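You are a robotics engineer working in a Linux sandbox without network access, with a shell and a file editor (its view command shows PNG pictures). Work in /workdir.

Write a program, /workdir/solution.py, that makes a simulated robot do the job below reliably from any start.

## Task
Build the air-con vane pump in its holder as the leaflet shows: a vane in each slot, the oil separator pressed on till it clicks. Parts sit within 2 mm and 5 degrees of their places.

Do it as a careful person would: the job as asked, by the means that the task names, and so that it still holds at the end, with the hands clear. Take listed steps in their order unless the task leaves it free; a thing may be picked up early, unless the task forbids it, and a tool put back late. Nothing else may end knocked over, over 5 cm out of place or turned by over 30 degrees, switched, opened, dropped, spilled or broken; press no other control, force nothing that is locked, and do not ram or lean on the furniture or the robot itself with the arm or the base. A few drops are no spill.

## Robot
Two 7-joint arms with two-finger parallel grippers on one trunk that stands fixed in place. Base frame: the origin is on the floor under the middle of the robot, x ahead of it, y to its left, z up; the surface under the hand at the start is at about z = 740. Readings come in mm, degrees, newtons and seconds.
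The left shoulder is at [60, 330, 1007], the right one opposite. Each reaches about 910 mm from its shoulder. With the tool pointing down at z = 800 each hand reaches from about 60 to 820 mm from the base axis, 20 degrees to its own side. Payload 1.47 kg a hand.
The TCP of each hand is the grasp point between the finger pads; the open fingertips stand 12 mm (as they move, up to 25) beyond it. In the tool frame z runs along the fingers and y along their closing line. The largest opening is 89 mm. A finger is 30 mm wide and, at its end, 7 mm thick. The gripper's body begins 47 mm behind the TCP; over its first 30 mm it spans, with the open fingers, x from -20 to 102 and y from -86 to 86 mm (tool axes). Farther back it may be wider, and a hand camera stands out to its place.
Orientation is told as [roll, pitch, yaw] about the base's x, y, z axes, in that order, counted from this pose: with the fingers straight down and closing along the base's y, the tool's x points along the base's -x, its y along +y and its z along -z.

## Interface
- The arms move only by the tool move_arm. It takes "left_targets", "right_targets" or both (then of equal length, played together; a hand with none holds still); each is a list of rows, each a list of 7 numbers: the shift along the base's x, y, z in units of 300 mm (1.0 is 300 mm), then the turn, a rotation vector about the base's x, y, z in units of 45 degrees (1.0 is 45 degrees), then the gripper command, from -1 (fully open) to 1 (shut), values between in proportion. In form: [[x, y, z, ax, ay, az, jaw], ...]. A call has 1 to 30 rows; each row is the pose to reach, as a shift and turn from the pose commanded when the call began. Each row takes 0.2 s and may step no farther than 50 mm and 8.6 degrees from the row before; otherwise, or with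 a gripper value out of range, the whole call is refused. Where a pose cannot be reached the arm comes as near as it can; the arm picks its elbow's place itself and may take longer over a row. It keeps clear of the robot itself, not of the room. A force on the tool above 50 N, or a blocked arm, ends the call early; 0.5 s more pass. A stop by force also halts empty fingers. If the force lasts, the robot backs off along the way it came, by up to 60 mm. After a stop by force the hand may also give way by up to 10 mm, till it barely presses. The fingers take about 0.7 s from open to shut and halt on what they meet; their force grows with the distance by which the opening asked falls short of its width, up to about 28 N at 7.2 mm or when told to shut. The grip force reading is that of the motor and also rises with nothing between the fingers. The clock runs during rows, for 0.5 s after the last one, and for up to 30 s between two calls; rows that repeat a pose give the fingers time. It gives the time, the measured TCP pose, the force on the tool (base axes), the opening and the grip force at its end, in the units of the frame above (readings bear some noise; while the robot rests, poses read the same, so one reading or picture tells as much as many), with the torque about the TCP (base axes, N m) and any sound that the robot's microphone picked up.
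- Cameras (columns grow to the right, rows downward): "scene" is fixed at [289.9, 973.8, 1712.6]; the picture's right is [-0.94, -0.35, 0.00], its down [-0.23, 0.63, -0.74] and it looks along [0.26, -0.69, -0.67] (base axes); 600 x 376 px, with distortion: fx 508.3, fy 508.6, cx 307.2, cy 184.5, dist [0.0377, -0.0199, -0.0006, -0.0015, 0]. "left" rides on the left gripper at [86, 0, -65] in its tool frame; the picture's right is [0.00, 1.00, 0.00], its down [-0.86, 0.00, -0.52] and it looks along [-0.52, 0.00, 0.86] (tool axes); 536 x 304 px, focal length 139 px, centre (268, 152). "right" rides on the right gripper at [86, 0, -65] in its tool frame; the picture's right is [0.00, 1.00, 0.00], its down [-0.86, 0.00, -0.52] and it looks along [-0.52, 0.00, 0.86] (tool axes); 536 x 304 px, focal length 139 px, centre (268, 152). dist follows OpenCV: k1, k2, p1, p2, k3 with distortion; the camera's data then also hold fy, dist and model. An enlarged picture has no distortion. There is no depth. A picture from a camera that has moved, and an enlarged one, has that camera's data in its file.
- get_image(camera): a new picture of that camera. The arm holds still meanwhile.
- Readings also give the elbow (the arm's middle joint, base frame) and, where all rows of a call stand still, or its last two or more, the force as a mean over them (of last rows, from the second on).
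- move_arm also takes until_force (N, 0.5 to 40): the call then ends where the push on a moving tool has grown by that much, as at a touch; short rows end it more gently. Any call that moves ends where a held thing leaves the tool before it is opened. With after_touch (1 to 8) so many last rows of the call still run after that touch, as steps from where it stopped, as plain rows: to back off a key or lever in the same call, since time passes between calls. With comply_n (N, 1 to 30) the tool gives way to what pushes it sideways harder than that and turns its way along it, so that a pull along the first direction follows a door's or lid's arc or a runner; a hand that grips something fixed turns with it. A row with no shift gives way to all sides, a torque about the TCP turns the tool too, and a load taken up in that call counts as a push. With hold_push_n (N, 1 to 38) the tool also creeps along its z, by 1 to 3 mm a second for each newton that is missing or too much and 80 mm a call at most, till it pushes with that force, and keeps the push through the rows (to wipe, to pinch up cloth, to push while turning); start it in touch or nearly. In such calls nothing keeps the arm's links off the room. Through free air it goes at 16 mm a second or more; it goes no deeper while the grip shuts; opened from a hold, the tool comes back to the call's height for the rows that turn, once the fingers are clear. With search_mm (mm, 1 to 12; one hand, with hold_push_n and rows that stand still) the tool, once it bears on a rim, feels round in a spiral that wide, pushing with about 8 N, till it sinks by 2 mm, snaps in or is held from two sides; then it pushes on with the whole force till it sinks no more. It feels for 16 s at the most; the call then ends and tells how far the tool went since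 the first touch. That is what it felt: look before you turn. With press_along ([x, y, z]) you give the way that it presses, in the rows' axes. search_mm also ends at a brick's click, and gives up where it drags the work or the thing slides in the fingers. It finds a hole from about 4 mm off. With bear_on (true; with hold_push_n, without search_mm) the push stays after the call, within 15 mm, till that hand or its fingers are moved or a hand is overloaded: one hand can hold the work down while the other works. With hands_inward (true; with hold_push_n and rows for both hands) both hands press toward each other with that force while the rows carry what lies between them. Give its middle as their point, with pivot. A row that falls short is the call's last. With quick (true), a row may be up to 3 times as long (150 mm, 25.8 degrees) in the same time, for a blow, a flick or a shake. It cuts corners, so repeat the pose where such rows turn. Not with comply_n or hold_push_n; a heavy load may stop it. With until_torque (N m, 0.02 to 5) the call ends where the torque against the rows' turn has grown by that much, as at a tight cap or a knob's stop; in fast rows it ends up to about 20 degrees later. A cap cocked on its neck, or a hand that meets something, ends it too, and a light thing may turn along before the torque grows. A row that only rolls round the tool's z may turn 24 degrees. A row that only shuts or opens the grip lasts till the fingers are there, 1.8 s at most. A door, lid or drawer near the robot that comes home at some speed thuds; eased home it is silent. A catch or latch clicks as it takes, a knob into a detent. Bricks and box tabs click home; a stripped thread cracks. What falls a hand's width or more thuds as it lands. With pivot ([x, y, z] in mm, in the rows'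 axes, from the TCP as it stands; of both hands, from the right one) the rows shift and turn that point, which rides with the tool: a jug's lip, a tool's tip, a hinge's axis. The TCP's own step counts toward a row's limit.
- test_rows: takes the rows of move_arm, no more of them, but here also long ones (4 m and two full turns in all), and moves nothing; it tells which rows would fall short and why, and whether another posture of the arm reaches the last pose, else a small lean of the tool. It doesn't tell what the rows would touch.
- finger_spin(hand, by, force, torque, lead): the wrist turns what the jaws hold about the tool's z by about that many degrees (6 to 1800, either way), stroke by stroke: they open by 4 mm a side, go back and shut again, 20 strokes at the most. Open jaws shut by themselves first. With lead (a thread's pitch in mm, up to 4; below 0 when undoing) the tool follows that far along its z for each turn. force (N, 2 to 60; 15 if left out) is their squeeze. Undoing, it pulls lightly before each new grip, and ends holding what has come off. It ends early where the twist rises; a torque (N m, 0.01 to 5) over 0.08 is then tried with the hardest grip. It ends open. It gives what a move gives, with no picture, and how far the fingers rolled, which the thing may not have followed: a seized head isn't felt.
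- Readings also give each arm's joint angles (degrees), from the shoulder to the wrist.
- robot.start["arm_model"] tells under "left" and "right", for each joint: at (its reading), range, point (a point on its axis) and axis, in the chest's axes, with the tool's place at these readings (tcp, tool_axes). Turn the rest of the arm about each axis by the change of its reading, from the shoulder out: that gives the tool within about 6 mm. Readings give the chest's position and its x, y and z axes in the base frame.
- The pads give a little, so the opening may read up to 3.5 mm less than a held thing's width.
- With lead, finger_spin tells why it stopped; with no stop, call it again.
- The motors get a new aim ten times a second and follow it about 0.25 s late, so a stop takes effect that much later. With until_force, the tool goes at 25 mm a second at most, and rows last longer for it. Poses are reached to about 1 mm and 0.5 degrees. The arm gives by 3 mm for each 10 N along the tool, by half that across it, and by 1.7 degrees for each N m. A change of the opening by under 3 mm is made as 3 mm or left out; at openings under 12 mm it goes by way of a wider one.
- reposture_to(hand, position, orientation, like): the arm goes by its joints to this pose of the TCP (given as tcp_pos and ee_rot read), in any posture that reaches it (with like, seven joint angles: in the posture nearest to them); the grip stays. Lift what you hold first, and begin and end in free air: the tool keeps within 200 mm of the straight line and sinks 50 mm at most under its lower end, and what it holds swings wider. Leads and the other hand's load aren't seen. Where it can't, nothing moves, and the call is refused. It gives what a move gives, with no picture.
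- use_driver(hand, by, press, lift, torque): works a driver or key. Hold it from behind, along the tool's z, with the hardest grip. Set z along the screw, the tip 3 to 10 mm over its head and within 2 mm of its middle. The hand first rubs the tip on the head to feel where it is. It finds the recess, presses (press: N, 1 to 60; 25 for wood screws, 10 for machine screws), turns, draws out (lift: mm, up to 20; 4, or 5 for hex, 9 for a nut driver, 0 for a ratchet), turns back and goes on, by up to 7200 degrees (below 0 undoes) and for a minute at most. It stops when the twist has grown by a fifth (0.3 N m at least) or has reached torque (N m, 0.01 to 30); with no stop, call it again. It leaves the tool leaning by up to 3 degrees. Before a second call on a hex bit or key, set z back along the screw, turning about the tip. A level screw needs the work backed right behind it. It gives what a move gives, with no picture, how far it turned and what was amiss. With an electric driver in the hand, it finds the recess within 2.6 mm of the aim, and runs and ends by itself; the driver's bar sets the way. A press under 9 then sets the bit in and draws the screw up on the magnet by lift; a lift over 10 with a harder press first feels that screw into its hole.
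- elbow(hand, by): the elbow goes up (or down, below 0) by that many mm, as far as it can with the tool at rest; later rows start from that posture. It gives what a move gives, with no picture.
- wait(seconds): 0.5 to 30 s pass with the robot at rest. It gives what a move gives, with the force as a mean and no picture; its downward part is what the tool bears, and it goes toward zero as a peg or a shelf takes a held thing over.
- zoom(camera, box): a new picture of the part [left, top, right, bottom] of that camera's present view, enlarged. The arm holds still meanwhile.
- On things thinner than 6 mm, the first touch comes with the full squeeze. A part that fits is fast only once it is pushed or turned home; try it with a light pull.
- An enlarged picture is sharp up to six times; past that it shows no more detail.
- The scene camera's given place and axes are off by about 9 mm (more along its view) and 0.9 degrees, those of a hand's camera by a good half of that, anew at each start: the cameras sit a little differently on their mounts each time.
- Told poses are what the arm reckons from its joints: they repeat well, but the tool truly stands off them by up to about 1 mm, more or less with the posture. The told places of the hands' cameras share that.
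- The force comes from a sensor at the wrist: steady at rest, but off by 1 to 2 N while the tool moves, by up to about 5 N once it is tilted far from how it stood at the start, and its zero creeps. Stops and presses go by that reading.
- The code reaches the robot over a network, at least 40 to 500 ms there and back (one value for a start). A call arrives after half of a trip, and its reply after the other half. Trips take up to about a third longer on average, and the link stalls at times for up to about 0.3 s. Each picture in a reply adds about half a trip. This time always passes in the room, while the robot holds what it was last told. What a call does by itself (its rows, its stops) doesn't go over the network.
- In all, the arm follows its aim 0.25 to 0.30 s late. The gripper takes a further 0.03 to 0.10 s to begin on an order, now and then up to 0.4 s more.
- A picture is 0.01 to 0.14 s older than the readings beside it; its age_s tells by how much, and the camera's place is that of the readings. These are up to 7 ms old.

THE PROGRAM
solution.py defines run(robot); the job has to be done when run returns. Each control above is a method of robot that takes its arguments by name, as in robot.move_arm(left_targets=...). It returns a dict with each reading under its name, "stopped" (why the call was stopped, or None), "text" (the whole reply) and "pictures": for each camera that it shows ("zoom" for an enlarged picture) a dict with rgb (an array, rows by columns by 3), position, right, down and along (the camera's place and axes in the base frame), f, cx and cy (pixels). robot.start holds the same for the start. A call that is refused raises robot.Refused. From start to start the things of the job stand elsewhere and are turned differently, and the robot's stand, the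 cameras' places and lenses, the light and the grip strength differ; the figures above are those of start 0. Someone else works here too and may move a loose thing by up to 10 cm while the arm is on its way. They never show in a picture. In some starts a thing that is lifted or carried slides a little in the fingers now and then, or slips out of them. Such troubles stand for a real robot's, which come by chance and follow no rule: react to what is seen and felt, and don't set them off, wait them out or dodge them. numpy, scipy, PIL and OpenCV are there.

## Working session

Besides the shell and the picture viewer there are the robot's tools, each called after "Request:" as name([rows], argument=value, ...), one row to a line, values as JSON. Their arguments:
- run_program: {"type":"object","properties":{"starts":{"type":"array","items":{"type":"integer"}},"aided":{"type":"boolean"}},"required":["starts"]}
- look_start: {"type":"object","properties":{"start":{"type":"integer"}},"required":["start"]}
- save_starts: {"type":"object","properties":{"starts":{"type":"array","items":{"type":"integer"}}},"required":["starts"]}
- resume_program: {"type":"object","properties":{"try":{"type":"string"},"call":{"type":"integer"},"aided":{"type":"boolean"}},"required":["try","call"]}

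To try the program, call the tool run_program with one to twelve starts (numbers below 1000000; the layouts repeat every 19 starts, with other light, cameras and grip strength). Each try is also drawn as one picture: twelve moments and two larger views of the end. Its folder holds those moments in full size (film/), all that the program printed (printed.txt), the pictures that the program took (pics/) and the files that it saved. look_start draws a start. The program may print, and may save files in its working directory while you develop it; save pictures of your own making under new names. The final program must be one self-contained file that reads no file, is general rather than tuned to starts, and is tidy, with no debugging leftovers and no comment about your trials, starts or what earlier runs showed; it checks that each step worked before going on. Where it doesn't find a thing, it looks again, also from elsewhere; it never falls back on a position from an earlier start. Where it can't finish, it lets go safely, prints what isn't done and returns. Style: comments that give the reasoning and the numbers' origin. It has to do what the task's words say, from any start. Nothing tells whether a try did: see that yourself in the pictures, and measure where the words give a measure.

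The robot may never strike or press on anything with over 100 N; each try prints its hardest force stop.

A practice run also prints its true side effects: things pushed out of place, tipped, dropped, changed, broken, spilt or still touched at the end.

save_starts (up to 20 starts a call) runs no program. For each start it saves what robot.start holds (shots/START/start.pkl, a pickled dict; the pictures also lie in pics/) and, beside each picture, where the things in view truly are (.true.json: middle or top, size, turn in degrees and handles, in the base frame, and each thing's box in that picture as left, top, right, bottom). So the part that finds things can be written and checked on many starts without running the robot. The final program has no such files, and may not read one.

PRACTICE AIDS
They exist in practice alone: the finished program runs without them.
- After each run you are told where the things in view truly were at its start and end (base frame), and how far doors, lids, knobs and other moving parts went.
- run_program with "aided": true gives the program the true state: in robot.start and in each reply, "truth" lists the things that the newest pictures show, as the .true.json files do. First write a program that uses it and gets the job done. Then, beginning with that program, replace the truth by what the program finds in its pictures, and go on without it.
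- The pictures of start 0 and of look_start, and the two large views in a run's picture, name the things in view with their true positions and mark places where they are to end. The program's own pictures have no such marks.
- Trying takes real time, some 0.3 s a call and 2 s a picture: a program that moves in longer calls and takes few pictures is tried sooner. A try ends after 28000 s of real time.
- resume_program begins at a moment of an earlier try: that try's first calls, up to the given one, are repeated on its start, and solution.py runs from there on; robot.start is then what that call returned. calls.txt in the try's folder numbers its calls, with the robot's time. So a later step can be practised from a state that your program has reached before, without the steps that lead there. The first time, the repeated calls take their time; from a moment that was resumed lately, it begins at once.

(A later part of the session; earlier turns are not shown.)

```bash
cd /workdir && cat src/a_geometry.py src/b_vision.py
```

```text
"""Builds the air-con vane pump in its holder, in the order of the leaflet:
two dowel pins, cylinder, rotor, five vanes, rear plate, oil separator.

Every part goes through the same cycle: find it, measure its pose by fitting the edges of its
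model to enlarged pictures of a hand camera, choose a hand and a grasp that suit both its present
and its final place, measure it again in the fingers, feel it home, and look whether it sits.

Lengths are in mm, angles in degrees, forces in N. A pose is a 4 x 4 matrix. The sizes of the
parts, the board and the gripper were measured in rectified pictures of the hand cameras.
"""
import itertools
import re

import cv2
import numpy as np
from scipy import ndimage
from scipy.spatial.transform import Rotation

UP = np.array([0.0, 0.0, 1.0])


class Trouble(Exception):
    """A step didn't work; the caller may try it another way."""


class Lost(Trouble):
    """The part isn't where it was thought to be."""


# ------------------------------------------------------------------------------------------------
# Poses
# ------------------------------------------------------------------------------------------------

def rot(vector):
    """Rotation matrix of a rotation vector."""
    return cv2.Rodrigues(np.radians(np.asarray(vector, float)))[0]


def rot_vector(matrix):
    return np.degrees(Rotation.from_matrix(matrix[:3, :3]).as_rotvec())


def pose(place=(0, 0, 0), axes=None):
    result = np.eye(4)
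    result[:3, 3] = place
    if axes is not None:
        result[:3, :3] = axes
    return result


def spun(angle):
    """Pose that is only turned about z."""
    return pose(axes=rot([0, 0, angle]))


def inverse(frame):
    return pose(-frame[:3, :3].T @ frame[:3, 3], frame[:3, :3].T)


def apply(frame, points):
    return np.asarray(points, float) @ frame[:3, :3].T + frame[:3, 3]


def shifted(frame, shift):
    return pose(frame[:3, 3] + shift, frame[:3, :3])


def raised(frame, height):
    return shifted(frame, height * UP)


def nudged(frame, change, about=(0, 0, 0)):
    """The frame shifted by change[:3] and turned by change[3:] about one of its own points."""
    pivot, axes = apply(frame, about), rot(change[3:6]) @ frame[:3, :3]
    return pose(pivot + change[:3] - axes @ about, axes)


def difference(goal, start):
    """The shift and the rotation vector that lead from one pose to another."""
    return np.r_[goal[:3, 3] - start[:3, 3], rot_vector(goal @ inverse(start))]


def length(vector):
    return float(np.linalg.norm(vector))


def unit(vectors):
    vectors = np.asarray(vectors, float)
    return vectors / np.maximum(np.linalg.norm(vectors, axis=-1, keepdims=True), 1e-9)


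def heading(angle):
    return np.array([np.cos(np.radians(angle)), np.sin(np.radians(angle)), 0.0])


def bearing(vector):
    return float(np.degrees(np.arctan2(vector[1], vector[0])))


def angle_between(first, second):
    return float(np.degrees(np.arccos(np.clip(unit(first) @ unit(second), -1, 1))))


def swing(first, second):
    """Rotation vector of the shortest turn from one direction to another."""
    return unit(np.cross(first, second)) * angle_between(first, second)


def wrapped(angle, period=360.0):
    return (angle + period / 2) % period - period / 2


# ------------------------------------------------------------------------------------------------
# Models: solids (for what hides or touches what) and edges (for fitting to pictures)
# ------------------------------------------------------------------------------------------------

class Round:
    """Upright round or oval cylinder."""

    def __init__(self, radius, bottom, top, at=(0, 0), radius_y=None):
        self.radius, self.bottom, self.top, self.at = radius, bottom, top, np.array(at, float)
        self.radius_y = radius_y or radius

    def distance(self, points):
        x, y = points[..., 0] - self.at[0], points[..., 1] - self.at[1]
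        across = np.hypot(x, y * (self.radius / self.radius_y)) - self.radius
        along = np.maximum(self.bottom - points[..., 2], points[..., 2] - self.top)
        return np.where((across > 0) & (along > 0), np.hypot(across, along), np.maximum(across, along))

    def edges(self, step):
        return np.vstack([circle(self.radius, z, self.at, self.radius_y, step) for z in (self.bottom, self.top)])


class Box:
    def __init__(self, x, y, z, frame=None):
        self.low, self.high = np.sort(np.array([x, y, z], float), axis=1).T
        self.frame = np.eye(4) if frame is None else frame

    def distance(self, points):
        local = apply(inverse(self.frame), points)
        out = np.maximum(self.low - local, local - self.high)
        return np.linalg.norm(np.maximum(out, 0), axis=-1) + np.minimum(out.max(axis=-1), 0)

    def corners(self):
        return apply(self.frame, list(itertools.product(*zip(self.low, self.high))))

    def edges(self, step):
        corners = self.corners()
        return np.vstack([segment(corners[i], corners[i | bit], step)
                          for i in range(8) for bit in (1, 2, 4) if not i & bit])


def circle(radius, z, at=(0, 0), radius_y=None, step=1.6):
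    """Samples of a level edge: rows of a point and the edge's direction there."""
    radius_y = radius_y or radius
    t = np.linspace(0, 2 * np.pi, max(20, int(2 * np.pi * radius / step)), endpoint=False)
    points = np.c_[at[0] + radius * np.cos(t), at[1] + radius_y * np.sin(t), np.full(len(t), z)]
    return np.c_[points, unit(np.c_[-radius * np.sin(t), radius_y * np.cos(t), 0 * t])]


def segment(start, end, step=1.2):
    start, end = np.array(start, float), np.array(end, float)
    count = max(3, int(length(end - start) / step))
    points = start + np.outer((np.arange(count) + 0.5) / count, end - start)
    return np.c_[points, np.tile(unit(end - start), (count, 1))]


def moved_edges(frame, edges):
    return np.c_[apply(frame, edges[:, :3]), edges[:, 3:] @ frame[:3, :3].T]


class Shape:
    """A rigid thing. `marks` are the edges that tell its turn about z, which repeats every
    `period` degrees; the outline of each of the `walls` depends on where it is seen from."""

    def __init__(self, solids, hollows=(), edges=(), marks=(), walls=(), period=None):
        self.solids, self.hollows, self.walls, self.period = solids, hollows, walls, period
        self.plain = np.vstack([np.empty((0, 6)), *edges])
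        self.marks = np.vstack([np.empty((0, 6)), *marks])
        self.points = np.vstack([self.plain, self.marks])[:, :3]
        self.hull = np.vstack([solid.edges(200)[:, :3] if isinstance(solid, Round) else solid.corners() for solid in solids])
        self.middle = (self.points.min(axis=0) + self.points.max(axis=0)) / 2
        self.size = float(np.linalg.norm(self.points - self.middle, axis=1).max())

    def distance(self, points):
        result = np.min([solid.distance(points) for solid in self.solids], axis=0)
        for hollow in self.hollows:
            result = np.maximum(result, -hollow.distance(points))
        return result

    def edges(self, eye, kind="all"):
        if kind == "marks":
            return self.marks
        rows = [self.plain, self.marks] if kind == "all" else [self.plain]
        for wall in self.walls:
            to_eye = eye[:2] - wall.at
            if length(to_eye) > 2 * wall.radius:
                aside = np.degrees(np.arccos(wall.radius / length(to_eye)))
                for sign in (-1, 1):
                    foot = np.r_[wall.at, 0] + wall.radius * heading(bearing(to_eye) + sign * aside)
                    rows.append(segment(foot + (wall.bottom + 1) * UP, foot + (wall.top - 1) * UP))
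        return np.vstack(rows)


# The pump's frame lies in the middle of the front head's top face. Its x runs through the two
# pin holes, away from the robot. Each part's own frame lies in the middle of its underside.
BOARD_Z, TABLE_Z = -46.0, -58.0
BOARD_X, BOARD_Y = (-120.0, 180.0), (-275.0, 275.0)
PIN_HOLES = [(38.0, 0.0), (-38.0, 0.0)]
PIN_CUPS = [(-15.0, 115.0), (-70.0, 115.0)]
VANE_BLOCKS = [(-50.0, -100.0 - 38.0 * k) for k in range(5)]
SPARE_STAND = (105.0, 150.0)
SLOT_ANGLES = [72.0 * k for k in range(5)]


def countersunk(radius, z, at=(0, 0), chamfer=0.9):
    return np.vstack([circle(radius + chamfer, z, at), circle(radius, z - chamfer, at)])


def rotor_marks():
    """Each of the five slots is 4.5 wide, 5.7 at its chamfered mouth."""
    rows = []
    for angle, side in itertools.product(SLOT_ANGLES, (-1, 1)):
        slot = [segment([9.5, side * 2.85, 76], [24.5, side * 2.85, 76]),
                segment([9.5, side * 2.25, 75.4], [24.5, side * 2.25, 75.4]),
                segment([9.5, side * 2.25, 40], [24.5, side * 2.25, 40]),
                segment([24.9, side * 2.25, 41], [24.9, side * 2.25, 75], 3)]
        rows.append(moved_edges(spun(angle), np.vstack(slot)))
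    return rows


HEAD = Shape(
    [Round(46, -16, 0), Round(35, BOARD_Z, -16)],
    [Round(7.2, -50, 5)] + [Round(3.2, -9, 5, at) for at in PIN_HOLES],
    edges=[circle(46, -0.4), countersunk(7.2, 0)],
    marks=[countersunk(3.2, 0, at) for at in PIN_HOLES], period=180)
PIN = Shape(
    [Round(3, 0, 54)],
    edges=[circle(2.3, 54), circle(3, 53.2), circle(3, 0.8), circle(2.3, 0)], walls=[Round(3, 0, 54)])
CYLINDER = Shape(
    [Round(46, 0, 36)],
    [Round(25.6, -5, 41, radius_y=30.3)] + [Round(3.2, -5, 41, at) for at in PIN_HOLES],
    edges=[circle(45.7, 35.9), circle(46, 0.4, step=3)],
    marks=[circle(26.0, 36, radius_y=30.7)] + [countersunk(3.2, 36, at, 0.7) for at in PIN_HOLES],
    walls=[Round(46, 0, 36)], period=180)
ROTOR = Shape(
    [Round(7, 0, 94), Round(25, 40, 76)],
    [Box((9.4, 30), (-2.3, 2.3), (35, 80), spun(angle)) for angle in SLOT_ANGLES],
    edges=[circle(25, 76, step=1.2), circle(25, 40, step=2), circle(5.8, 94), circle(7, 92.8), circle(7, 1.2),
           circle(5.8, 0)],
    marks=rotor_marks(), walls=[Round(7, 0, 40), Round(25, 40, 76), Round(7, 76, 94)], period=72)
VANE_BOX = Box((-7.5, 7.5), (-2, 2), (0, 35.5))
VANE = Shape([VANE_BOX], edges=[Box((-7.35, 7.35), (-1.9, 1.9), (0.2, 35.3)).edges(0.9)])
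PLATE = Shape(
    [Round(46, 0, 12), Round(16, 12, 26)],
    [Round(7.2, -5, 31)] + [Round(3.2, -5, 31, at) for at in PIN_HOLES],
    edges=[circle(45.8, 11.8), circle(46, 0.4, step=3), circle(15.8, 25.9), circle(16, 12), circle(7.1, 26)],
    marks=[circle(3.0, 12, at) for at in PIN_HOLES], walls=[Round(46, 0, 12), Round(16, 12, 26)], period=180)
SEPARATOR = Shape(
    [Round(20, 0, 25), Round(17, 25, 28), Round(5, 28, 36)],
    [Round(16.2, -5, 14), Round(3, 30, 41)],
    edges=[circle(20, 0.3), circle(16.5, 0), circle(20, 25), circle(17, 28), circle(4.9, 35.9), circle(3, 36)],
    walls=[Round(20, 0, 25), Round(5, 28, 36)])
CUP = Shape([Round(11.5, 0, 16)], [Round(3.5, 0, 21)], edges=[circle(11.5, 16, step=1)])
BLOCK_BOX = Box((-13.1, 13.1), (-7.1, 7.1), (0, 10))
BLOCK = Shape([BLOCK_BOX], [Box((-8, 8), (-2.5, 2.5), (0, 15))], edges=[BLOCK_BOX.edges(1.2)])
ROW_BOXES = [Box((-13.1, 13.1), (-7.1, 7.1), (0, 10), pose([*spot, BOARD_Z]) @ spun(90)) for spot in VANE_BLOCKS]
ROW = Shape(ROW_BOXES, edges=[box.edges(2) for box in ROW_BOXES])
STAND = Shape([Round(15.5, 0, 40)], [Round(7.4, 0, 45)], edges=[circle(15.5, 40), circle(15.5, 0)])
BOARD_BOX = Box(BOARD_X, BOARD_Y, (TABLE_Z, BOARD_Z))
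BOARD = Shape([BOARD_BOX], edges=[BOARD_BOX.edges(6)])
# The leaflet leans back from just behind the board.
LEAFLET_BOX = Box((0, 60), (-225, 225), (0, 340), pose([192, 0, TABLE_Z], rot([0, 37, 0])))
LEAFLET = Shape([LEAFLET_BOX], edges=[LEAFLET_BOX.edges(15)])
# A partition stands along the table's right edge and goes on past the robot's shoulder.
PARTITION_BOX = Box((-1000, 500), (-600, -570), (TABLE_Z, 700))
PARTITION = Shape([PARTITION_BOX], edges=[PARTITION_BOX.edges(300)])
# The part of the table where loose things can lie.
TABLE_BOX = Box((-385, 420), (-500, 560), (TABLE_Z - 60, TABLE_Z))
TABLE = Shape([TABLE_BOX], edges=[TABLE_BOX.edges(200)])


class Thing:
    def __init__(self, name, shape, frame=None):
        self.name, self.shape, self.pose = name, shape, frame

    def middle(self):
        return apply(self.pose, self.shape.middle)

    def points(self):
        return apply(self.pose, self.shape.points)

    def distance(self, points):
        return self.shape.distance(apply(inverse(self.pose), points))


def turned_like(shape, frame, model):
    """Of the poses that the shape can't tell from this one, the nearest to the model."""
    period = 180 if shape is VANE else shape.period or 0.01
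    return frame @ spun(period * round(bearing(frame[:3, :3].T @ model[:3, 0]) / period))


def end_for_end(shape, frame):
    """A pin or vane is the same at both ends."""
    return frame @ pose(2 * shape.middle[2] * UP, rot([0, 180, 0]))


def first_hits(things, starts, direction):
    """Where rays from these points meet the first thing. Each step is as long as the free room."""
    points = np.array(starts, float)
    for _ in range(70):
        room = np.min([thing.distance(points) for thing in things], axis=0)
        points += direction * np.where(room > 0.01, np.maximum(room, 1.5), room)[..., None]
    return points


def move_all(things, frame):
    """Moves the things as one body, till the first one has this pose."""
    move = frame @ inverse(things[0].pose)
    for thing in things:
        thing.pose = move @ thing.pose


# The gripper, in the tool frame.
WIDEST = 88.8


def fingertip(gap):
    """How far the fingertips stand beyond the TCP. They ride on links of 55 mm, which point
    straight ahead at an opening of 18 mm (found by touching the table)."""
    return 25.2 - 55 + np.sqrt(55 ** 2 - ((gap - 18) / 2) ** 2)


def gripper_boxes(gap):
    tip, boxes = fingertip(gap), []
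    for side in (-1, 1):
        for half_width, outer, back, front in ((15, 7, 40, 0), (8, 14, 40, 7), (15, 22, 56, 38),
                                               (9, 32, 70, 50), (9, 44, 100, 57)):
            boxes.append(Box((-half_width, half_width), (side * gap / 2, side * (gap / 2 + outer)),
                             (tip - back, tip - front)))
    body = Box((-34, 34), (-55, 55), (-160, -46))
    back_box = Box((-64, -34), (-25, 25), (-128, -78))
    wrist = Box((-48, 48), (-48, 48), (-290, -160))
    camera = Box((34, 115), (-22, 22), (-125, -54))
    return boxes + [body, back_box, wrist, camera]


def gripper(tool, gap):
    boxes = gripper_boxes(gap)
    outline = [np.c_[box.corners(), np.zeros((8, 3))] for box in boxes]
    outline += [boxes[0].edges(5), boxes[5].edges(5)]
    return Thing("gripper", Shape(boxes, edges=outline), tool)


def clearance(mover, things, enough=30.0):
    """Least distance between one thing and some others; from `enough` on it isn't told exactly."""
    least, own = enough, mover.points()
    low, high = own.min(axis=0) - enough, own.max(axis=0) + enough
    for thing in things:
        hull = apply(thing.pose, thing.shape.hull)
        if (hull.min(axis=0) < high).all() and (hull.max(axis=0) > low).all():
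            least = min(least, thing.distance(own).min(), mover.distance(thing.points()[::2]).min())
    return least


# ------------------------------------------------------------------------------------------------
# Measuring poses in pictures
# ------------------------------------------------------------------------------------------------

# A hand camera's nominal place on the tool; its true place is measured at the start.
NOMINAL_MOUNT = pose([86.3, 0, -64.6], rot([0, -31.15, 0]) @ rot([0, 0, 90]))
PICTURE, FOCAL = np.array([536.0, 304.0]), 138.8
# Nothing but the camera's own housing is nearer to it than this.
OWN_HOUSING = 45.0
# Where something may stand in a line of sight: counted from the thing seen, and from the camera,
# whose own fingers reach out to 140 mm.
NEAR_THING, NEAR_CAMERA = np.cumsum(np.minimum(0.9 * 1.13 ** np.arange(52), 3.0)), np.arange(70, 140, 4.0)

# ln(R/G) and ln(G/B) of the things in view, counted from grey; shade hardly changes them.
GREY, BRASS, WOOD, RED = range(4)
COLOURS = np.array([[0.0, 0.0], [0.15, 0.53], [0.13, 0.245], [0.555, 0.145]], np.float32)


def tints(rgb):
    tone = np.log(cv2.GaussianBlur(rgb.astype(np.float32), (0, 0), 0.8) + 8)
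    return tone[..., :2] - tone[..., 1:]


class View:
    """A picture of a hand camera, with the tool's pose and opening at that moment."""

    def __init__(self, picture, arm):
        self.rgb, self.f = picture["rgb"], picture["f"]
        self.centre = np.array([picture["cx"], picture["cy"]]) - 0.5
        self.arm, self.gap = arm, arm.gap
        # The camera's axes are told more finely than the tool's angles.
        axes = Rotation.from_matrix(np.c_[picture["right"], picture["down"], picture["along"]])
        self.tool = pose(arm.tool[:3, 3], axes.as_matrix() @ NOMINAL_MOUNT[:3, :3].T)
        # On a log scale an edge is as strong in the shade as in the light.
        self.tone = np.log(cv2.GaussianBlur(self.rgb.astype(np.float32), (0, 0), 0.7) + 25)
        self.slopes = [cv2.Sobel(self.tone, cv2.CV_32F, *order) / 8 for order in ((1, 0), (0, 1))]
        self.grain = max(float(np.median(np.linalg.norm(self.slopes[0], axis=2))), 0.006)
        self.edge_maps = {}

    def camera(self):
        return self.tool @ self.arm.mount

    def pixels(self, seen):
        """Columns and rows of points that are given in the camera's frame."""
        return self.centre + self.f * seen[..., :2] / np.maximum(seen[..., 2:], 1.0)

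    def project(self, points):
        return self.pixels(apply(inverse(self.camera()), points))

    def on_level(self, pixels, height):
        """Where the rays through these pixels meet a level plane."""
        camera, slopes = self.camera(), (np.asarray(pixels, float) - self.centre) / self.f
        rays = np.concatenate([slopes, np.ones_like(slopes[..., :1])], axis=-1) @ camera[:3, :3].T
        return camera[:3, 3] + rays * (height - camera[2, 3]) / np.minimum(rays[..., 2:], -0.05)

    def outline(self, things):
        """Mask of the pixels that these things cover."""
        mask = np.zeros(self.rgb.shape[:2], np.uint8)
        for thing in things:
            for solid in thing.shape.solids:
                seen = apply(inverse(self.camera()) @ thing.pose, solid.edges(3)[:, :3])
                pixels = self.pixels(seen[seen[:, 2] > OWN_HOUSING])
                if len(pixels):
                    cv2.fillConvexPoly(mask, cv2.convexHull(np.round(pixels).astype(np.int32)), 1)
        return mask > 0

    def colours(self):
        """For each pixel the nearest of the COLOURS."""
        tint = tints(self.rgb) - self.arm.cast
        return np.linalg.norm(tint[:, :, None] - COLOURS, axis=3).argmin(axis=2)

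    def inside(self, pixels, border=4):
        return ((pixels > border) & (pixels < PICTURE - 1 - border)).all(axis=-1)

    def edge_map(self, tolerance):
        """For eight directions: whether an edge of that direction lies near each pixel."""
        if tolerance not in self.edge_maps:
            across = [heading(22.5 * k) for k in range(8)]
            slope = np.array([np.linalg.norm(self.slopes[0] * n[0] + self.slopes[1] * n[1], axis=2)
                              for n in across], np.float32)
            strength = slope ** 2 / (slope ** 2 + (5 * self.grain) ** 2) * (slope / (slope.max(axis=0) + 1e-6)) ** 6
            self.edge_maps[tolerance] = ndimage.gaussian_filter(
                ndimage.maximum_filter(strength, (1, tolerance, tolerance)), (0, tolerance / 3, tolerance / 3))
        return self.edge_maps[tolerance]

    def nearest_edges(self, pixels, normals, reach):
        """Looks along each normal for the picture's edge: how far off it is, and how clear."""
        steps = np.arange(-reach - 2, reach + 2.01, 0.5)
        line = pixels[:, None] + steps[None, :, None] * normals[:, None]
        along = normals[:, None, ::-1] * [1, -1]
        profile = 0
        for aside in (-1.5, 0, 1.5):
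            where = (line + aside * along).astype(np.float32)
            profile = profile + cv2.remap(self.tone, where[..., 0], where[..., 1], cv2.INTER_LINEAR,
                                          borderMode=cv2.BORDER_REPLICATE)
        slope = np.linalg.norm(ndimage.gaussian_filter1d(profile, 1.2, axis=1, order=1), axis=2) * 2 / 3
        clear = slope ** 2 / (slope ** 2 + (4 * self.grain) ** 2)
        peak = np.zeros(slope.shape, bool)
        peak[:, 3:-3] = (slope[:, 3:-3] >= slope[:, 2:-4]) & (slope[:, 3:-3] > slope[:, 4:-2])
        merit = peak * clear * slope ** 0.3 * np.exp(-0.5 * (steps / reach) ** 2)
        row, best = np.arange(len(pixels)), np.clip(merit.argmax(axis=1), 1, len(steps) - 2)
        before, at, after = (slope[row, best + k] for k in (-1, 0, 1))
        offset = steps[best] + np.clip(0.25 * (before - after) / np.minimum(before - 2 * at + after, -1e-9), -0.5, 0.5)
        return offset, peak[row, best] * clear[row, best]


def between_fingers(views):
    """The point midway between the open fingers, in the camera's frame. Their outer edges stand dark
    52 mm to either side and 15 mm toward the camera. Over several views the background evens out."""
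    ticks, edges = np.arange(-5, 5, 0.05), []
    for side in (-1, 1):
        points, profile = [[[15, side * 52 + tick, z] for tick in ticks] for z in range(-4, 9)], 0
        for view in views:
            where = view.project(apply(view.tool, points)).astype(np.float32)
            profile = profile + cv2.remap(view.tone, where[..., 0], where[..., 1], cv2.INTER_LINEAR).mean(axis=(0, 2))
        edges.append(ticks[np.argmax(side * ndimage.gaussian_filter1d(profile, 4, order=1))])
    return apply(inverse(views[0].arm.mount), [15, np.mean(edges), 2])


def hidden(eye, points, things):
    """Which of the points can't be seen from the eye: each ray is walked through the solids."""
    result = np.zeros(len(points), bool)
    if not len(points):
        return result
    far = np.linalg.norm(eye - points, axis=1)[:, None]
    steps = np.c_[np.tile(NEAR_THING, (len(points), 1)), np.maximum(far - NEAR_CAMERA, NEAR_THING[-1])]
    rays = points[:, None] + unit(eye - points)[:, None] * steps[..., None]
    rays[steps > far - OWN_HOUSING] = 1e4
    for thing in things:
        near = (np.linalg.norm(rays - thing.middle(), axis=2) < thing.shape.size + 2) & ~result[:, None]
        if near.any():
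            result[np.nonzero(near)[0][thing.distance(rays[near]) < -0.3]] = True
    return result


def visible_edges(view, thing, others=(), kind="all", most=700):
    """The thing's edges, in its own frame, that the view should show."""
    eye = view.camera()[:3, 3]
    edges = thing.shape.edges(apply(inverse(thing.pose), eye), kind)
    edges = edges[::1 + len(edges) // most]
    edges = edges[view.inside(view.project(apply(thing.pose, edges[:, :3])))]
    blockers = [thing, gripper(view.tool, view.gap), *(other for other in others if other is not thing)]
    return edges[~hidden(eye, apply(thing.pose, edges[:, :3]), blockers)]


def edge_normals(view, seen_from, edges):
    pixels = view.pixels(apply(seen_from, edges[:, :3]))
    along = unit(view.pixels(apply(seen_from, edges[:, :3] + 0.1 * edges[:, 3:])) - pixels)
    return pixels, along[:, ::-1] * [1, -1]


def edge_score(view, frame, edges, shifts, tolerance):
    """For each shift of the frame: the sum of the picture's edge strength along these edges."""
    if not len(edges):
        return np.zeros(len(shifts))
    normals = edge_normals(view, inverse(view.camera()) @ frame, edges)[1]
    direction = np.round(np.degrees(np.arctan2(normals[:, 1], normals[:, 0])) / 22.5).astype(int) % 8
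    pixels = view.project(apply(frame, edges[:, :3])[None] + shifts[:, None])
    column, row = np.moveaxis(np.clip(np.round(pixels), 0, PICTURE - 1).astype(int), -1, 0)
    return (view.edge_map(tolerance)[direction, row, column] * view.inside(pixels)).sum(axis=1)


def scan(views, shape, frames, span, others=(), kind="plain", step=1.5, plane=((1, 0, 0), (0, 1, 0))):
    """Slides each frame over a square, level unless another plane is given. Gives (score, best
    place) for each, best first."""
    ticks = np.arange(-(span // step), span // step + 1) * step
    shifts = np.array(list(itertools.product(ticks, ticks))) @ np.array(plane, float)
    found = []
    for frame in frames:
        total, count = np.zeros(len(shifts)), 0
        for view in views:
            edges = visible_edges(view, Thing("", shape, frame), others, kind, most=300)
            scale = view.f / length(apply(frame, shape.middle) - view.camera()[:3, 3])
            total += edge_score(view, frame, edges, shifts, 1 + 2 * max(1, int(round(0.6 * step * scale))))
            count += len(edges)
        found.append((total.max() / (count + 10), shifted(frame, shifts[total.argmax()])))
    return sorted(found, key=lambda entry: -entry[0])


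def best_turn(views, shape, frame, others=()):
    """The frame, turned about its z till the shape's marks lie on edges."""
    if not shape.period:
        return frame
    turns = [frame @ spun(angle) for angle in np.arange(0, shape.period, 2.5)]
    return scan(views, shape, turns, 0, others, "marks", step=1.0)[0][1]


def fit_edges(terms, sigma, reaches):
    """Least squares on the distances between model edges and picture edges.

    Each term is (view, edges, function from the unknowns to the model's pose in the camera's
    frame). The unknowns start at 0 and are expected within sigma. The search for edges narrows
    by `reaches` (pixels). Gives the unknowns and the share of the edges that the pictures confirm."""
    sigma = np.array(sigma, float)
    x, free = np.zeros(len(sigma)), np.nonzero(sigma)[0]
    terms = [term for term in terms if len(term[1]) > 5]
    if not terms:
        return x, 0.0
    for reach in reaches:
        found = []
        for view, edges, place in terms:
            pixels, normals = edge_normals(view, place(x), edges)
            offset, clear = view.nearest_edges(pixels, normals, reach)
            found.append((pixels + offset[:, None] * normals, normals, clear * view.inside(pixels)))
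        clear = np.concatenate([entry[2] for entry in found])

        def misses(values):
            return np.concatenate([((view.pixels(apply(place(values), edges[:, :3])) - goal) * normals).sum(axis=1)
                                   for (view, edges, place), (goal, normals, _) in zip(terms, found)])

        miss = misses(x)
        slopes = np.zeros((len(miss), len(free)))
        for column, index in enumerate(free):
            slopes[:, column] = (misses(x + 0.01 * np.eye(len(x))[index]) - miss) / 0.01
        for _ in range(4):
            # Neighbouring samples err alike, so each counts only in part against the expectation.
            weight = 0.3 * clear / (1 + (miss / (0.4 * reach)) ** 2) ** 2
            step = -np.linalg.solve(slopes.T @ (slopes * weight[:, None]) + np.diag(sigma[free] ** -2),
                                    slopes.T @ (weight * miss) + x[free] / sigma[free] ** 2)
            x[free] += step
            miss = miss + slopes @ step
    return x, float(np.mean(clear * (np.abs(miss) < 1.0)))


def refine(views, things, sigma, others=(), reaches=(6, 4, 3, 2, 1.5, 1.5), axes=None, pivot=None):
    """Moves the things, as one body, onto their edges. sigma holds three shifts and three turns,
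    along `axes` (the base's unless given) and about the pivot (the first thing's middle unless
    given). Gives the first thing's new pose and the confirmed share."""
    first, axes = things[0], np.eye(3) if axes is None else axes

    def moved(x):
        return nudged(first.pose, np.r_[axes @ x[:3], axes @ x[3:]], first.shape.middle if pivot is None else pivot)

    terms = []
    for view, thing in itertools.product(views, things):
        edges = visible_edges(view, thing, {*others, *things})
        edges = moved_edges(inverse(first.pose) @ thing.pose, edges)
        terms.append((view, edges, lambda x, to_camera=inverse(view.camera()): to_camera @ moved(x)))
    x, share = fit_edges(terms, sigma, reaches)
    return moved(x), share


def confirmed(view, frame, edges, reach=2):
    """The share of these edges that the picture shows within `reach` pixels of where they should be."""
    if not len(edges):
        return 0.0
    pixels, normals = edge_normals(view, inverse(view.camera()) @ frame, edges)
    offset, clear = view.nearest_edges(pixels, normals, reach)
    return float(np.mean(clear * (np.abs(offset) < reach)))


def agreement(views, thing, others):
    """How well the views bear out the thing's pose, from 0 to 1. A bright face blooms by about
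    2 pixels, so edges that are only near count by half."""
    return np.mean([confirmed(view, thing.pose, visible_edges(view, thing, others), reach)
                    for view in views for reach in (1, 3)])
```

```bash
cd /workdir && cat src/c_arm.py src/d_find.py
```

```text
# ------------------------------------------------------------------------------------------------
# One arm
# ------------------------------------------------------------------------------------------------

FINGERS_DOWN = np.diag([-1.0, 1.0, -1.0])
# From the arm model: the links' lengths, the angle by which the forearm's axis droops under the
# line from elbow to wrist, and the wrist's place behind the TCP and beside the tool's axis.
UPPER_ARM, FOREARM, DROOP, WRIST_BACK, WRIST_ASIDE = 297.7, 351.2, 12.7, 247.0, 76.0
# The wrist's turn is counted from where the camera faces the elbow. The joint ends at 5 and 355
# degrees; near there, and with a straight wrist, the arm would swing its elbow far out.
TURN_RANGE, LEAST_BEND = (16.0, 344.0), 12.0
# The elbow's housing stands out this far from the joint's middle.
ELBOW_RADIUS = 90.0
# A hand keeps this far from where the other one waits: each camera stands out by 115 mm.
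HANDS_APART = 240.0


def tool_axes(yaw, lean=(0, 0, 0)):
    return rot(lean) @ rot([0, 0, yaw]) @ FINGERS_DOWN


def lean_and_yaw(tool):
    lean = swing(-UP, tool[:3, 2])
    return lean, bearing(-(rot(-lean) @ tool[:3, 0]))


class Arm:
    def __init__(self, robot, side):
        self.robot, self.side, self.sign = robot, side, 1 if side == "left" else -1
        self.shoulder = np.array([60.0, 330.0 * self.sign, 1007.0])
        self.model = robot.start["arm_model"][side]
        self.mount, self.cast = NOMINAL_MOUNT, np.zeros(2, np.float32)
        self.held, self.grasp, self.width = None, None, 0.0
        self.home, self.keep_out, self.parked, self.heard_click = None, None, False, False
        self.read(robot.start)
        self.aim, self.jaw = self.tool, 1 - 2 * min(self.gap / WIDEST, 1)

    def read(self, reply):
        def value(name):
            return np.array(reply[f"{self.side}_{name}"], float)

        angles = Rotation.from_euler("xyz", value("ee_rot"), degrees=True).as_matrix()
        self.tool = pose(value("tcp_pos"), angles @ FINGERS_DOWN)
        self.force, self.torque = value("force"), value("wrist_torque")
        self.gap, self.joints = float(value("finger_gap")), value("joint angles")
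        self.stopped = reply["stopped"]
        self.heard_click |= bool(re.search("heard.*(snap|click)", reply["text"]))
        if self.held:
            self.held.pose = self.tool @ self.grasp

    def rest(self, seconds=0.5):
        self.read(self.robot.wait(seconds=seconds))

    # What the arm can reach

    def posture(self, tool):
        """With the elbow at its highest: how much farther the arm reaches, the wrist's turn and its bend."""
        axes, back = tool[:3, :3], tool[:3, 3] - WRIST_BACK * tool[:3, 2] - self.shoulder
        forearm = back @ axes
        for _ in range(3):
            span = back - WRIST_ASIDE * (axes[:, :2] @ forearm[:2]) / max(length(forearm[:2]), 1e-6)
            far, level = length(span), length(span[:2])
            at_wrist = np.arccos(min((far ** 2 + FOREARM ** 2 - UPPER_ARM ** 2) / (2 * far * FOREARM), 1))
            pitch = np.arctan2(span[2], level) - at_wrist - np.radians(DROOP)
            forearm = np.array([*(span[:2] * np.cos(pitch) / level), np.sin(pitch)]) @ axes
        return UPPER_ARM + FOREARM - far, self.sign * bearing(-forearm) % 360, np.degrees(np.arccos(forearm[2]))

    def wrist_turn(self, tool):
        return self.posture(tool)[1]

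    def strain(self, tool):
        """What this pose costs: nothing in the middle of the joints' ranges, endless beyond them."""
        spare, turn, bend = self.posture(tool)
        apart = min(length((tool[:3, 3] - back * tool[:3, 2] - self.keep_out)[:2]) for back in (0, WRIST_BACK))
        margin = min(spare - 8, turn - TURN_RANGE[0], TURN_RANGE[1] - turn, bend - LEAST_BEND, apart - HANDS_APART)
        if margin < 0:
            return np.inf
        # A part seldom sits in the fingers just as planned, so the last 4 mm or degrees are dear.
        return (0.6 * max(30 - spare, 0) + 0.02 * max(150 - spare, 0) + 0.3 * max(abs(turn - 180) - 135, 0)
                + 0.8 * max(32 - bend, 0) + 5 * max(4 - margin, 0))

    def reaches(self, tool):
        return self.strain(tool) < 14

    # Moving

    def send(self, changes, **options):
        """One call of move_arm; each change is a shift and a rotation vector."""
        rows = [[*(change[:3] / 300), *(change[3:] / 45), self.jaw] for change in changes]
        self.read(self.robot.move_arm(**{f"{self.side}_targets": np.array(rows).tolist()}, **options))

    def play(self, frames, **options):
        """Goes through these tool poses; tells whether it came to the last."""
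        for first in range(0, len(frames), 30):
            part = frames[first:first + 30]
            self.send([difference(frame, self.aim) for frame in part], **options)
            self.aim = part[-1]
            miss = difference(self.aim, self.tool)
            if self.stopped or length(miss[:3]) > 3 + 0.8 * length(self.force) or length(miss[3:]) > 3:
                self.aim = self.tool
                return False
        return True

    def straight(self, goal, step=25.0, **options):
        change = difference(goal, self.aim)
        count = int(max(length(change[:3]) / step, length(change[3:]) / 6)) + 1
        return self.play([nudged(self.aim, change * (k + 1) / count) for k in range(count)], **options)

    def settle(self, goal, within=0.3):
        """Takes out what the joints' friction leaves of a move's error."""
        for _ in range(3):
            miss = difference(goal, self.tool)
            if length(miss[:3]) < within and length(miss[3:]) < 0.35:
                break
            self.aim = self.tool
            self.straight(goal)
        self.aim = goal

    def feel(self, height, force):
        """Goes straight down to that height, or till the push has grown by that force."""
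        line = self.aim
        arrived = self.straight(raised(line, height - line[2, 3]), step=4, until_force=force)
        if not arrived:
            self.aim = raised(line, self.tool[2, 3] - line[2, 3])
        return arrived

    def press(self, line, done):
        """Presses down along the line through this pose, harder and harder till done() says so.

        Under a push the arm sags by about 0.9 mm for each newton, slides outward by 0.24 mm and
        leans by 0.065 degrees. That is allowed for, and the rest is taken out between the steps.
        The tool yields to sideways forces, as the board would slide at about 20 N."""
        outward = heading(bearing(line[:3, 3] - self.shoulder))
        drift = np.r_[0.24 * outward, 0.065 * np.cross(outward, UP)]
        total, last, result = np.zeros(6), 0, False
        for force in (5, 9, 13, 17, 21, 25, 29, 33, 36, 38, 38):
            miss = difference(line, self.tool) + np.r_[0.4 * self.force, 0, 0, 0]
            step = 0.6 * miss * [1, 1, 0, 1, 1, 1] - (force - last) * drift
            self.send([step * share for share in (0.3, 0.6, 0.8, 1, 1, 1)], hold_push_n=force, press_along=[0, 0, -1])
            total, last = total + step, force
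            note("press", force, difference(self.tool, line), self.force, self.stopped)
            result = done()
            if result or self.stopped:
                break
        if self.stopped:
            total, last = np.zeros(6), 0
        relief = np.r_[0.9 * last * UP, 0, 0, 0] - total
        self.send([relief * k / 5 for k in range(1, 6)] + [relief + np.r_[12 * UP, 0, 0, 0]])
        self.aim = self.tool
        return result

    def sweep(self, start, goal):
        """Poses from start to goal that go round the gap in the last joint's range."""
        (lean_0, yaw_0), (lean_1, yaw_1) = lean_and_yaw(start), lean_and_yaw(goal)
        about = self.sign * (self.wrist_turn(goal) - 180 - self.joints[6])
        turn = about + wrapped(yaw_1 - yaw_0 - about)
        shift = goal[:3, 3] - start[:3, 3]
        # A row may go 50 mm and 8.6 degrees; the first and last two are shorter, to spare the grip.
        count = int(max(length(shift) / 42, (abs(turn) + length(lean_1 - lean_0)) / 8.2)) + 1
        paces = np.array([0.35, 0.7] + [1.0] * max(count - 2, 0) + [0.7, 0.35])
        return [pose(start[:3, 3] + shift * share, tool_axes(yaw_0 + turn * share, lean_0 + (lean_1 - lean_0) * share))
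                for share in np.cumsum(paces) / paces.sum()]

    # The elbow

    def chain(self, joints):
        """By the arm model: a point on each joint's axis, the axes, and the tool's pose."""
        frame, points, axes = pose(self.robot.start["chest position"]), [], []
        for point, axis, angle in zip(self.model["point"], self.model["axis"], joints - self.model["at"]):
            points.append(apply(frame, point))
            axes.append(frame[:3, :3] @ axis)
            turn = rot(angle * np.array(axis))
            frame = frame @ pose(point - turn @ point, turn)
        return np.array(points), np.array(axes), frame @ pose(self.model["tcp"], np.transpose(self.model["tool_axes"]))

    def foresee(self, joints, frames, partition):
        """The arm follows tool poses with the least motion of its joints, so its elbow drifts. Gives
        what that would cost from this posture on, and the elbow's least room to the partition."""
        low, high = np.array(self.model["range"]).T
        elbows, spare = [], []
        for frame in frames:
            for _ in range(2):
                points, axes, tool = self.chain(joints)
                rates = np.c_[np.radians(np.cross(axes, tool[:3, 3] - points)), axes].T
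                joints = joints + np.clip(np.linalg.pinv(rates) @ difference(frame, tool), -20, 20)
            elbows.append(points[3])
            spare.append(np.minimum(joints - low, high - joints).min())
        room = partition.distance(np.array(elbows)).min() - ELBOW_RADIUS
        # All grasps are planned for an elbow in the upright plane through shoulder and wrist.
        aside = abs((points[3] - points[0]) @ heading(bearing(points[5] - points[0]) + 90))
        return aside + 3 * max(60 - room, 0) + 8 * max(10 - min(spare), 0), room

    def elbow_swing(self, way):
        """The postures that the arm passes, 9 degrees apart, as its elbow swings with the tool at rest."""
        joints, step = self.joints, way * np.eye(7)[2]
        low, high = np.array(self.model["range"]).T
        postures = []
        while len(postures) < 40 and (joints > low + 2).all() and (joints < high - 2).all():
            postures.append(joints)
            points, axes, _ = self.chain(joints)
            # Seven joints and six ways to move the tool leave one blend that doesn't move it.
            blend = np.linalg.svd(np.c_[axes, np.cross(points, axes) / 500].T)[2][-1]
            step = 3 * blend * np.sign(blend @ step)
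            joints = joints + step
        return postures[3::3]

    def ready_elbow(self, frames, partition):
        """Swings the elbow to where it is best placed for going through these poses, if that gains
        enough. It goes in stages of 27 degrees, so that the tool strays by no more than 5 mm."""
        cost, stages = self.foresee(self.joints, frames, partition)[0], []
        least = cost - 40
        for way in (1, -1) if cost > 60 else ():
            postures = self.elbow_swing(way)
            for k, joints in enumerate(postures):
                cost = self.foresee(joints, frames, partition)[0] + k
                if cost < least:
                    least, stages = cost, postures[k % 3:k + 1:3]
        place = self.aim[:3, 3].tolist()
        angles = Rotation.from_matrix(self.aim[:3, :3] @ FINGERS_DOWN).as_euler("xyz", degrees=True).tolist()
        for joints in stages:
            try:
                self.read(self.robot.reposture_to(hand=self.side, position=place, orientation=angles, like=joints.tolist()))
            except self.robot.Refused:
                break
            self.aim = self.tool

    def cross(self, frames, partition):
        """Goes through these poses, of which the first is the present one. Where the elbow would
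        come near the partition on the way, it stops halfway and swings it in once more."""
        self.ready_elbow(frames, partition)
        if self.foresee(self.joints, frames, partition)[1] < 25 and len(frames) > 4:
            half = len(frames) // 2
            return self.cross(frames[:half + 1], partition) and self.cross(frames[half:], partition)
        return self.play(frames)

    # The fingers

    def open_to(self, gap):
        jaw = 1 - 2 * gap / WIDEST
        if jaw != self.jaw:
            self.jaw = jaw
            self.play([self.aim])

    def check_grip(self):
        if self.held and self.gap < self.width - 2.5:
            part, self.held = self.held, None
            raise Lost(f"the {part.name} has slipped out of the fingers")

    # Looking

    def look(self, points=None, margin=0.0, box=None):
        """An enlarged picture of these points and `margin` mm around them, or of a box of pixels."""
        self.rest()
        if box is None:
            seen = apply(inverse(self.tool @ self.mount), points)
            depth = np.maximum(seen[:, 2:], 20)
            pixels, around = PICTURE / 2 + FOCAL * seen[:, :2] / depth, FOCAL * margin / depth
            low, high = (pixels - around).min(axis=0), (pixels + around).max(axis=0)
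            # Enlarged pictures gain detail up to six times.
            half = PICTURE / 2 * np.clip(((high - low) / PICTURE).max(), 1 / 6, 0.9)
            middle = np.clip((low + high) / 2, half, PICTURE - half)
            box = [*(middle - half), *(middle + half)]
        reply = self.robot.zoom(camera=self.side, box=[float(edge) for edge in box])
        return View(reply["pictures"]["zoom"], self)


# ------------------------------------------------------------------------------------------------
# Recognising loose parts
# ------------------------------------------------------------------------------------------------

# The turns from upright in which each part can lie at rest. The separator can also lie on its
# nipple and shoulder.
RESTING = {PIN: [(90, 0, 0), (0, 0, 0)], CYLINDER: [(0, 0, 0)], ROTOR: [(0, 0, 0), (90, 0, 0)],
           VANE: [(90, 0, 0), (0, 90, 0), (0, 0, 0)], PLATE: [(0, 0, 0)],
           SEPARATOR: [(0, 0, 0), (90, 0, 0), (148, 0, 0)]}
SMALL = (PIN, VANE)


def tilt_of(frame):
    return angle_between(frame[:3, 2], UP)


def patches(mask, least):
    """The mask's connected patches of at least so many pixels, largest first."""
    labels, count = ndimage.label(cv2.morphologyEx(mask.astype(np.uint8), cv2.MORPH_OPEN, np.ones((2, 2))))
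    sizes = np.bincount(labels.ravel(), minlength=count + 1)[1:]
    return [labels == 1 + index for index in np.argsort(-sizes) if sizes[index] >= least]


def board_outline(views, height):
    """Middle, sorted side lengths and heading of the short side of the red board, or None."""
    points = []
    for view in views:
        for patch in patches(view.colours() == RED, 300)[:3]:
            points.append(view.on_level(np.argwhere(patch)[:, ::-1], height)[:, :2])
    if not points:
        return None
    points = np.vstack(points)
    points = points[np.linalg.norm(points - np.median(points, axis=0), axis=1) < 480]
    if not len(points):
        return None
    middle, sides, angle = cv2.minAreaRect(points.astype(np.float32))
    return np.r_[middle, height], np.sort(sides), wrapped(angle + 90 * (sides[0] > sides[1]), 180)


def laid_down(shape, axes, point, height):
    """Pose of a shape with these axes whose middle is over the point and which rests at that height."""
    place = point - axes @ shape.middle
    return pose([place[0], place[1], height - (shape.points @ axes[2]).min()], axes)


def resting_poses(things, shape, view, pixel):
    """The ways in which the shape could lie where the view shows something at this pixel."""
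    eye = view.camera()[:3, 3]
    behind = first_hits(things, eye, unit(view.on_level(pixel, 0) - eye))
    spot = view.on_level(pixel, behind[2] + (4 if shape in SMALL else 20))
    radius = 0.9 * shape.middle[2] if shape in SMALL else shape.solids[0].radius
    ring = np.array([heading(angle) for angle in range(0, 360, 15)])
    grounds = first_hits(things, spot + max(radius, 16) * ring + 20 * UP, -UP)[:, 2]
    levels = {round(level) for level in np.percentile(grounds, (15, 50, 85), method="nearest")}
    options = []
    for turn in RESTING[shape]:
        yaws = range(0, 180 if shape in SMALL else 360, 15) if any(turn) or shape is VANE else [0]
        options += [(rot([0, 0, yaw]) @ rot(turn), level) for yaw in yaws for level in levels]
    # A part may also lean on a step, which then lies between one and two radii from its low side.
    if shape in SMALL:
        for way, step, low in zip(ring, grounds - np.roll(grounds, 12), np.roll(grounds, 12)):
            if 3 < step < 1.2 * radius:
                lean = np.degrees(np.arcsin(step / (1.7 * radius)))
                options.append((rot([0, 0, bearing(way) + 90]) @ rot([90 - lean, 0, 0]), low))
    elif shape is not ROTOR and 3 < np.ptp(grounds):
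        step = min(np.ptp(grounds), BOARD_Z - TABLE_Z)
        uphill = unit((np.minimum(grounds, grounds.min() + step) - grounds.min()) @ ring)
        options.append((rot(np.degrees(np.arcsin(step / (1.35 * radius))) * np.cross(uphill, UP)), grounds.min()))
    frames = []
    for axes, level in options:
        frame = laid_down(shape, axes, spot, level)
        # Mostly the top faces stand out: the bright sides mirror the board.
        seen_at = (apply(frame, shape.middle)[2] + apply(frame, shape.points)[:, 2].max()) / 2
        frames.append(laid_down(shape, axes, view.on_level(pixel, seen_at), level))
    return frames


def right_way_round(views, frame, others):
    """The rotor's body fits either way round. Its shaft is 22 mm longer at the lower end."""
    def long_end(way):
        shares = []
        for view in views:
            edges = visible_edges(view, Thing("", ROTOR, way), others)
            shares.append(confirmed(view, way, edges[edges[:, 2] < 20], 5))
        return np.mean(shares)

    flipped = frame @ pose([0, 0, 40 + 76], rot([180, 0, 0]))
    note("ends", long_end(frame), long_end(flipped))
    return flipped if long_end(flipped) > long_end(frame) + 0.15 else frame


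def fit_loose(views, part, others, room):
    """Fits a part that lies free, from its rough pose."""
    shape = part.shape
    part.pose = best_turn(views, shape, part.pose, others)
    part.pose = refine(views, [part], [4, 4, 2, 5, 5, 5], others, reaches=(10, 7, 5, 3, 2))[0]
    if shape is ROTOR and tilt_of(part.pose) > 45:
        part.pose = right_way_round(views, part.pose, others)
    # One picture tells height and tilt poorly. But nothing leans by only a few degrees on a flat
    # top, and the part has to bear on what is under it.
    upward = part.pose[2, :3]
    flats = [UP, unit(upward * [1, 1, 0])] if shape is not VANE else [*np.eye(3), *-np.eye(3)]
    flat = max(flats, key=lambda candidate: candidate @ upward)
    is_flat = angle_between(flat, upward) < (7 if shape in SMALL else 3.5)
    if is_flat:
        part.pose = nudged(part.pose, np.r_[0, 0, 0, swing(part.pose[:3, :3] @ flat, UP)], shape.middle)
    points = part.points()[::3]
    afloat = (points[:, 2] - first_hits(others + room, points + 2 * UP, -UP)[:, 2]).min()
    if abs(afloat) < 5:
        ray = part.middle() - views[0].camera()[:3, 3]
        part.pose = shifted(part.pose, -afloat * ray / ray[2])
    part.pose = best_turn(views, shape, part.pose, others)
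    part.pose = refine(views, [part], [2, 2, 0.3, 0, 0, 3] if is_flat else [2, 2, 0.7, 2, 2, 2], others)[0]


def recognise(view, pixel, shapes, things, room):
    """Which of the shapes lies at this pixel: (merit, thing), or None. The merit is the agreement
    of its edges, lessened as far as the colours disagree with its outline."""
    colours, grey = view.colours(), view.rgb.mean(axis=2)
    free = ~view.outline([*things, gripper(view.tool, view.gap)])
    best = None
    for shape in shapes:
        own = colours == (BRASS if shape is SEPARATOR else GREY)
        if shape is VANE:
            own &= grey < np.median(grey)
        frames = resting_poses(things + room, shape, view, pixel)
        for _, frame in scan([view], shape, frames, 0.4 * shape.size + 6, things, step=2.0)[:3]:
            thing = Thing("", shape, frame)
            fit_loose([view], thing, things, room)
            covered = view.outline([thing]) & free
            if covered.sum() < 0.4 * view.outline([thing]).sum() + 1 or clearance(thing, things) < -2.5:
                continue
            around = ndimage.binary_dilation(covered, iterations=12) & ~ndimage.binary_dilation(covered, iterations=3)
            spill = (own & around & free).sum() / max((around & free).sum(), 1)
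            merit = agreement([view], thing, things) * min(own[covered].mean() / 0.35, 1) * (1 - spill)
            if best is None or merit > best[0]:
                best = merit, thing
    return best
```

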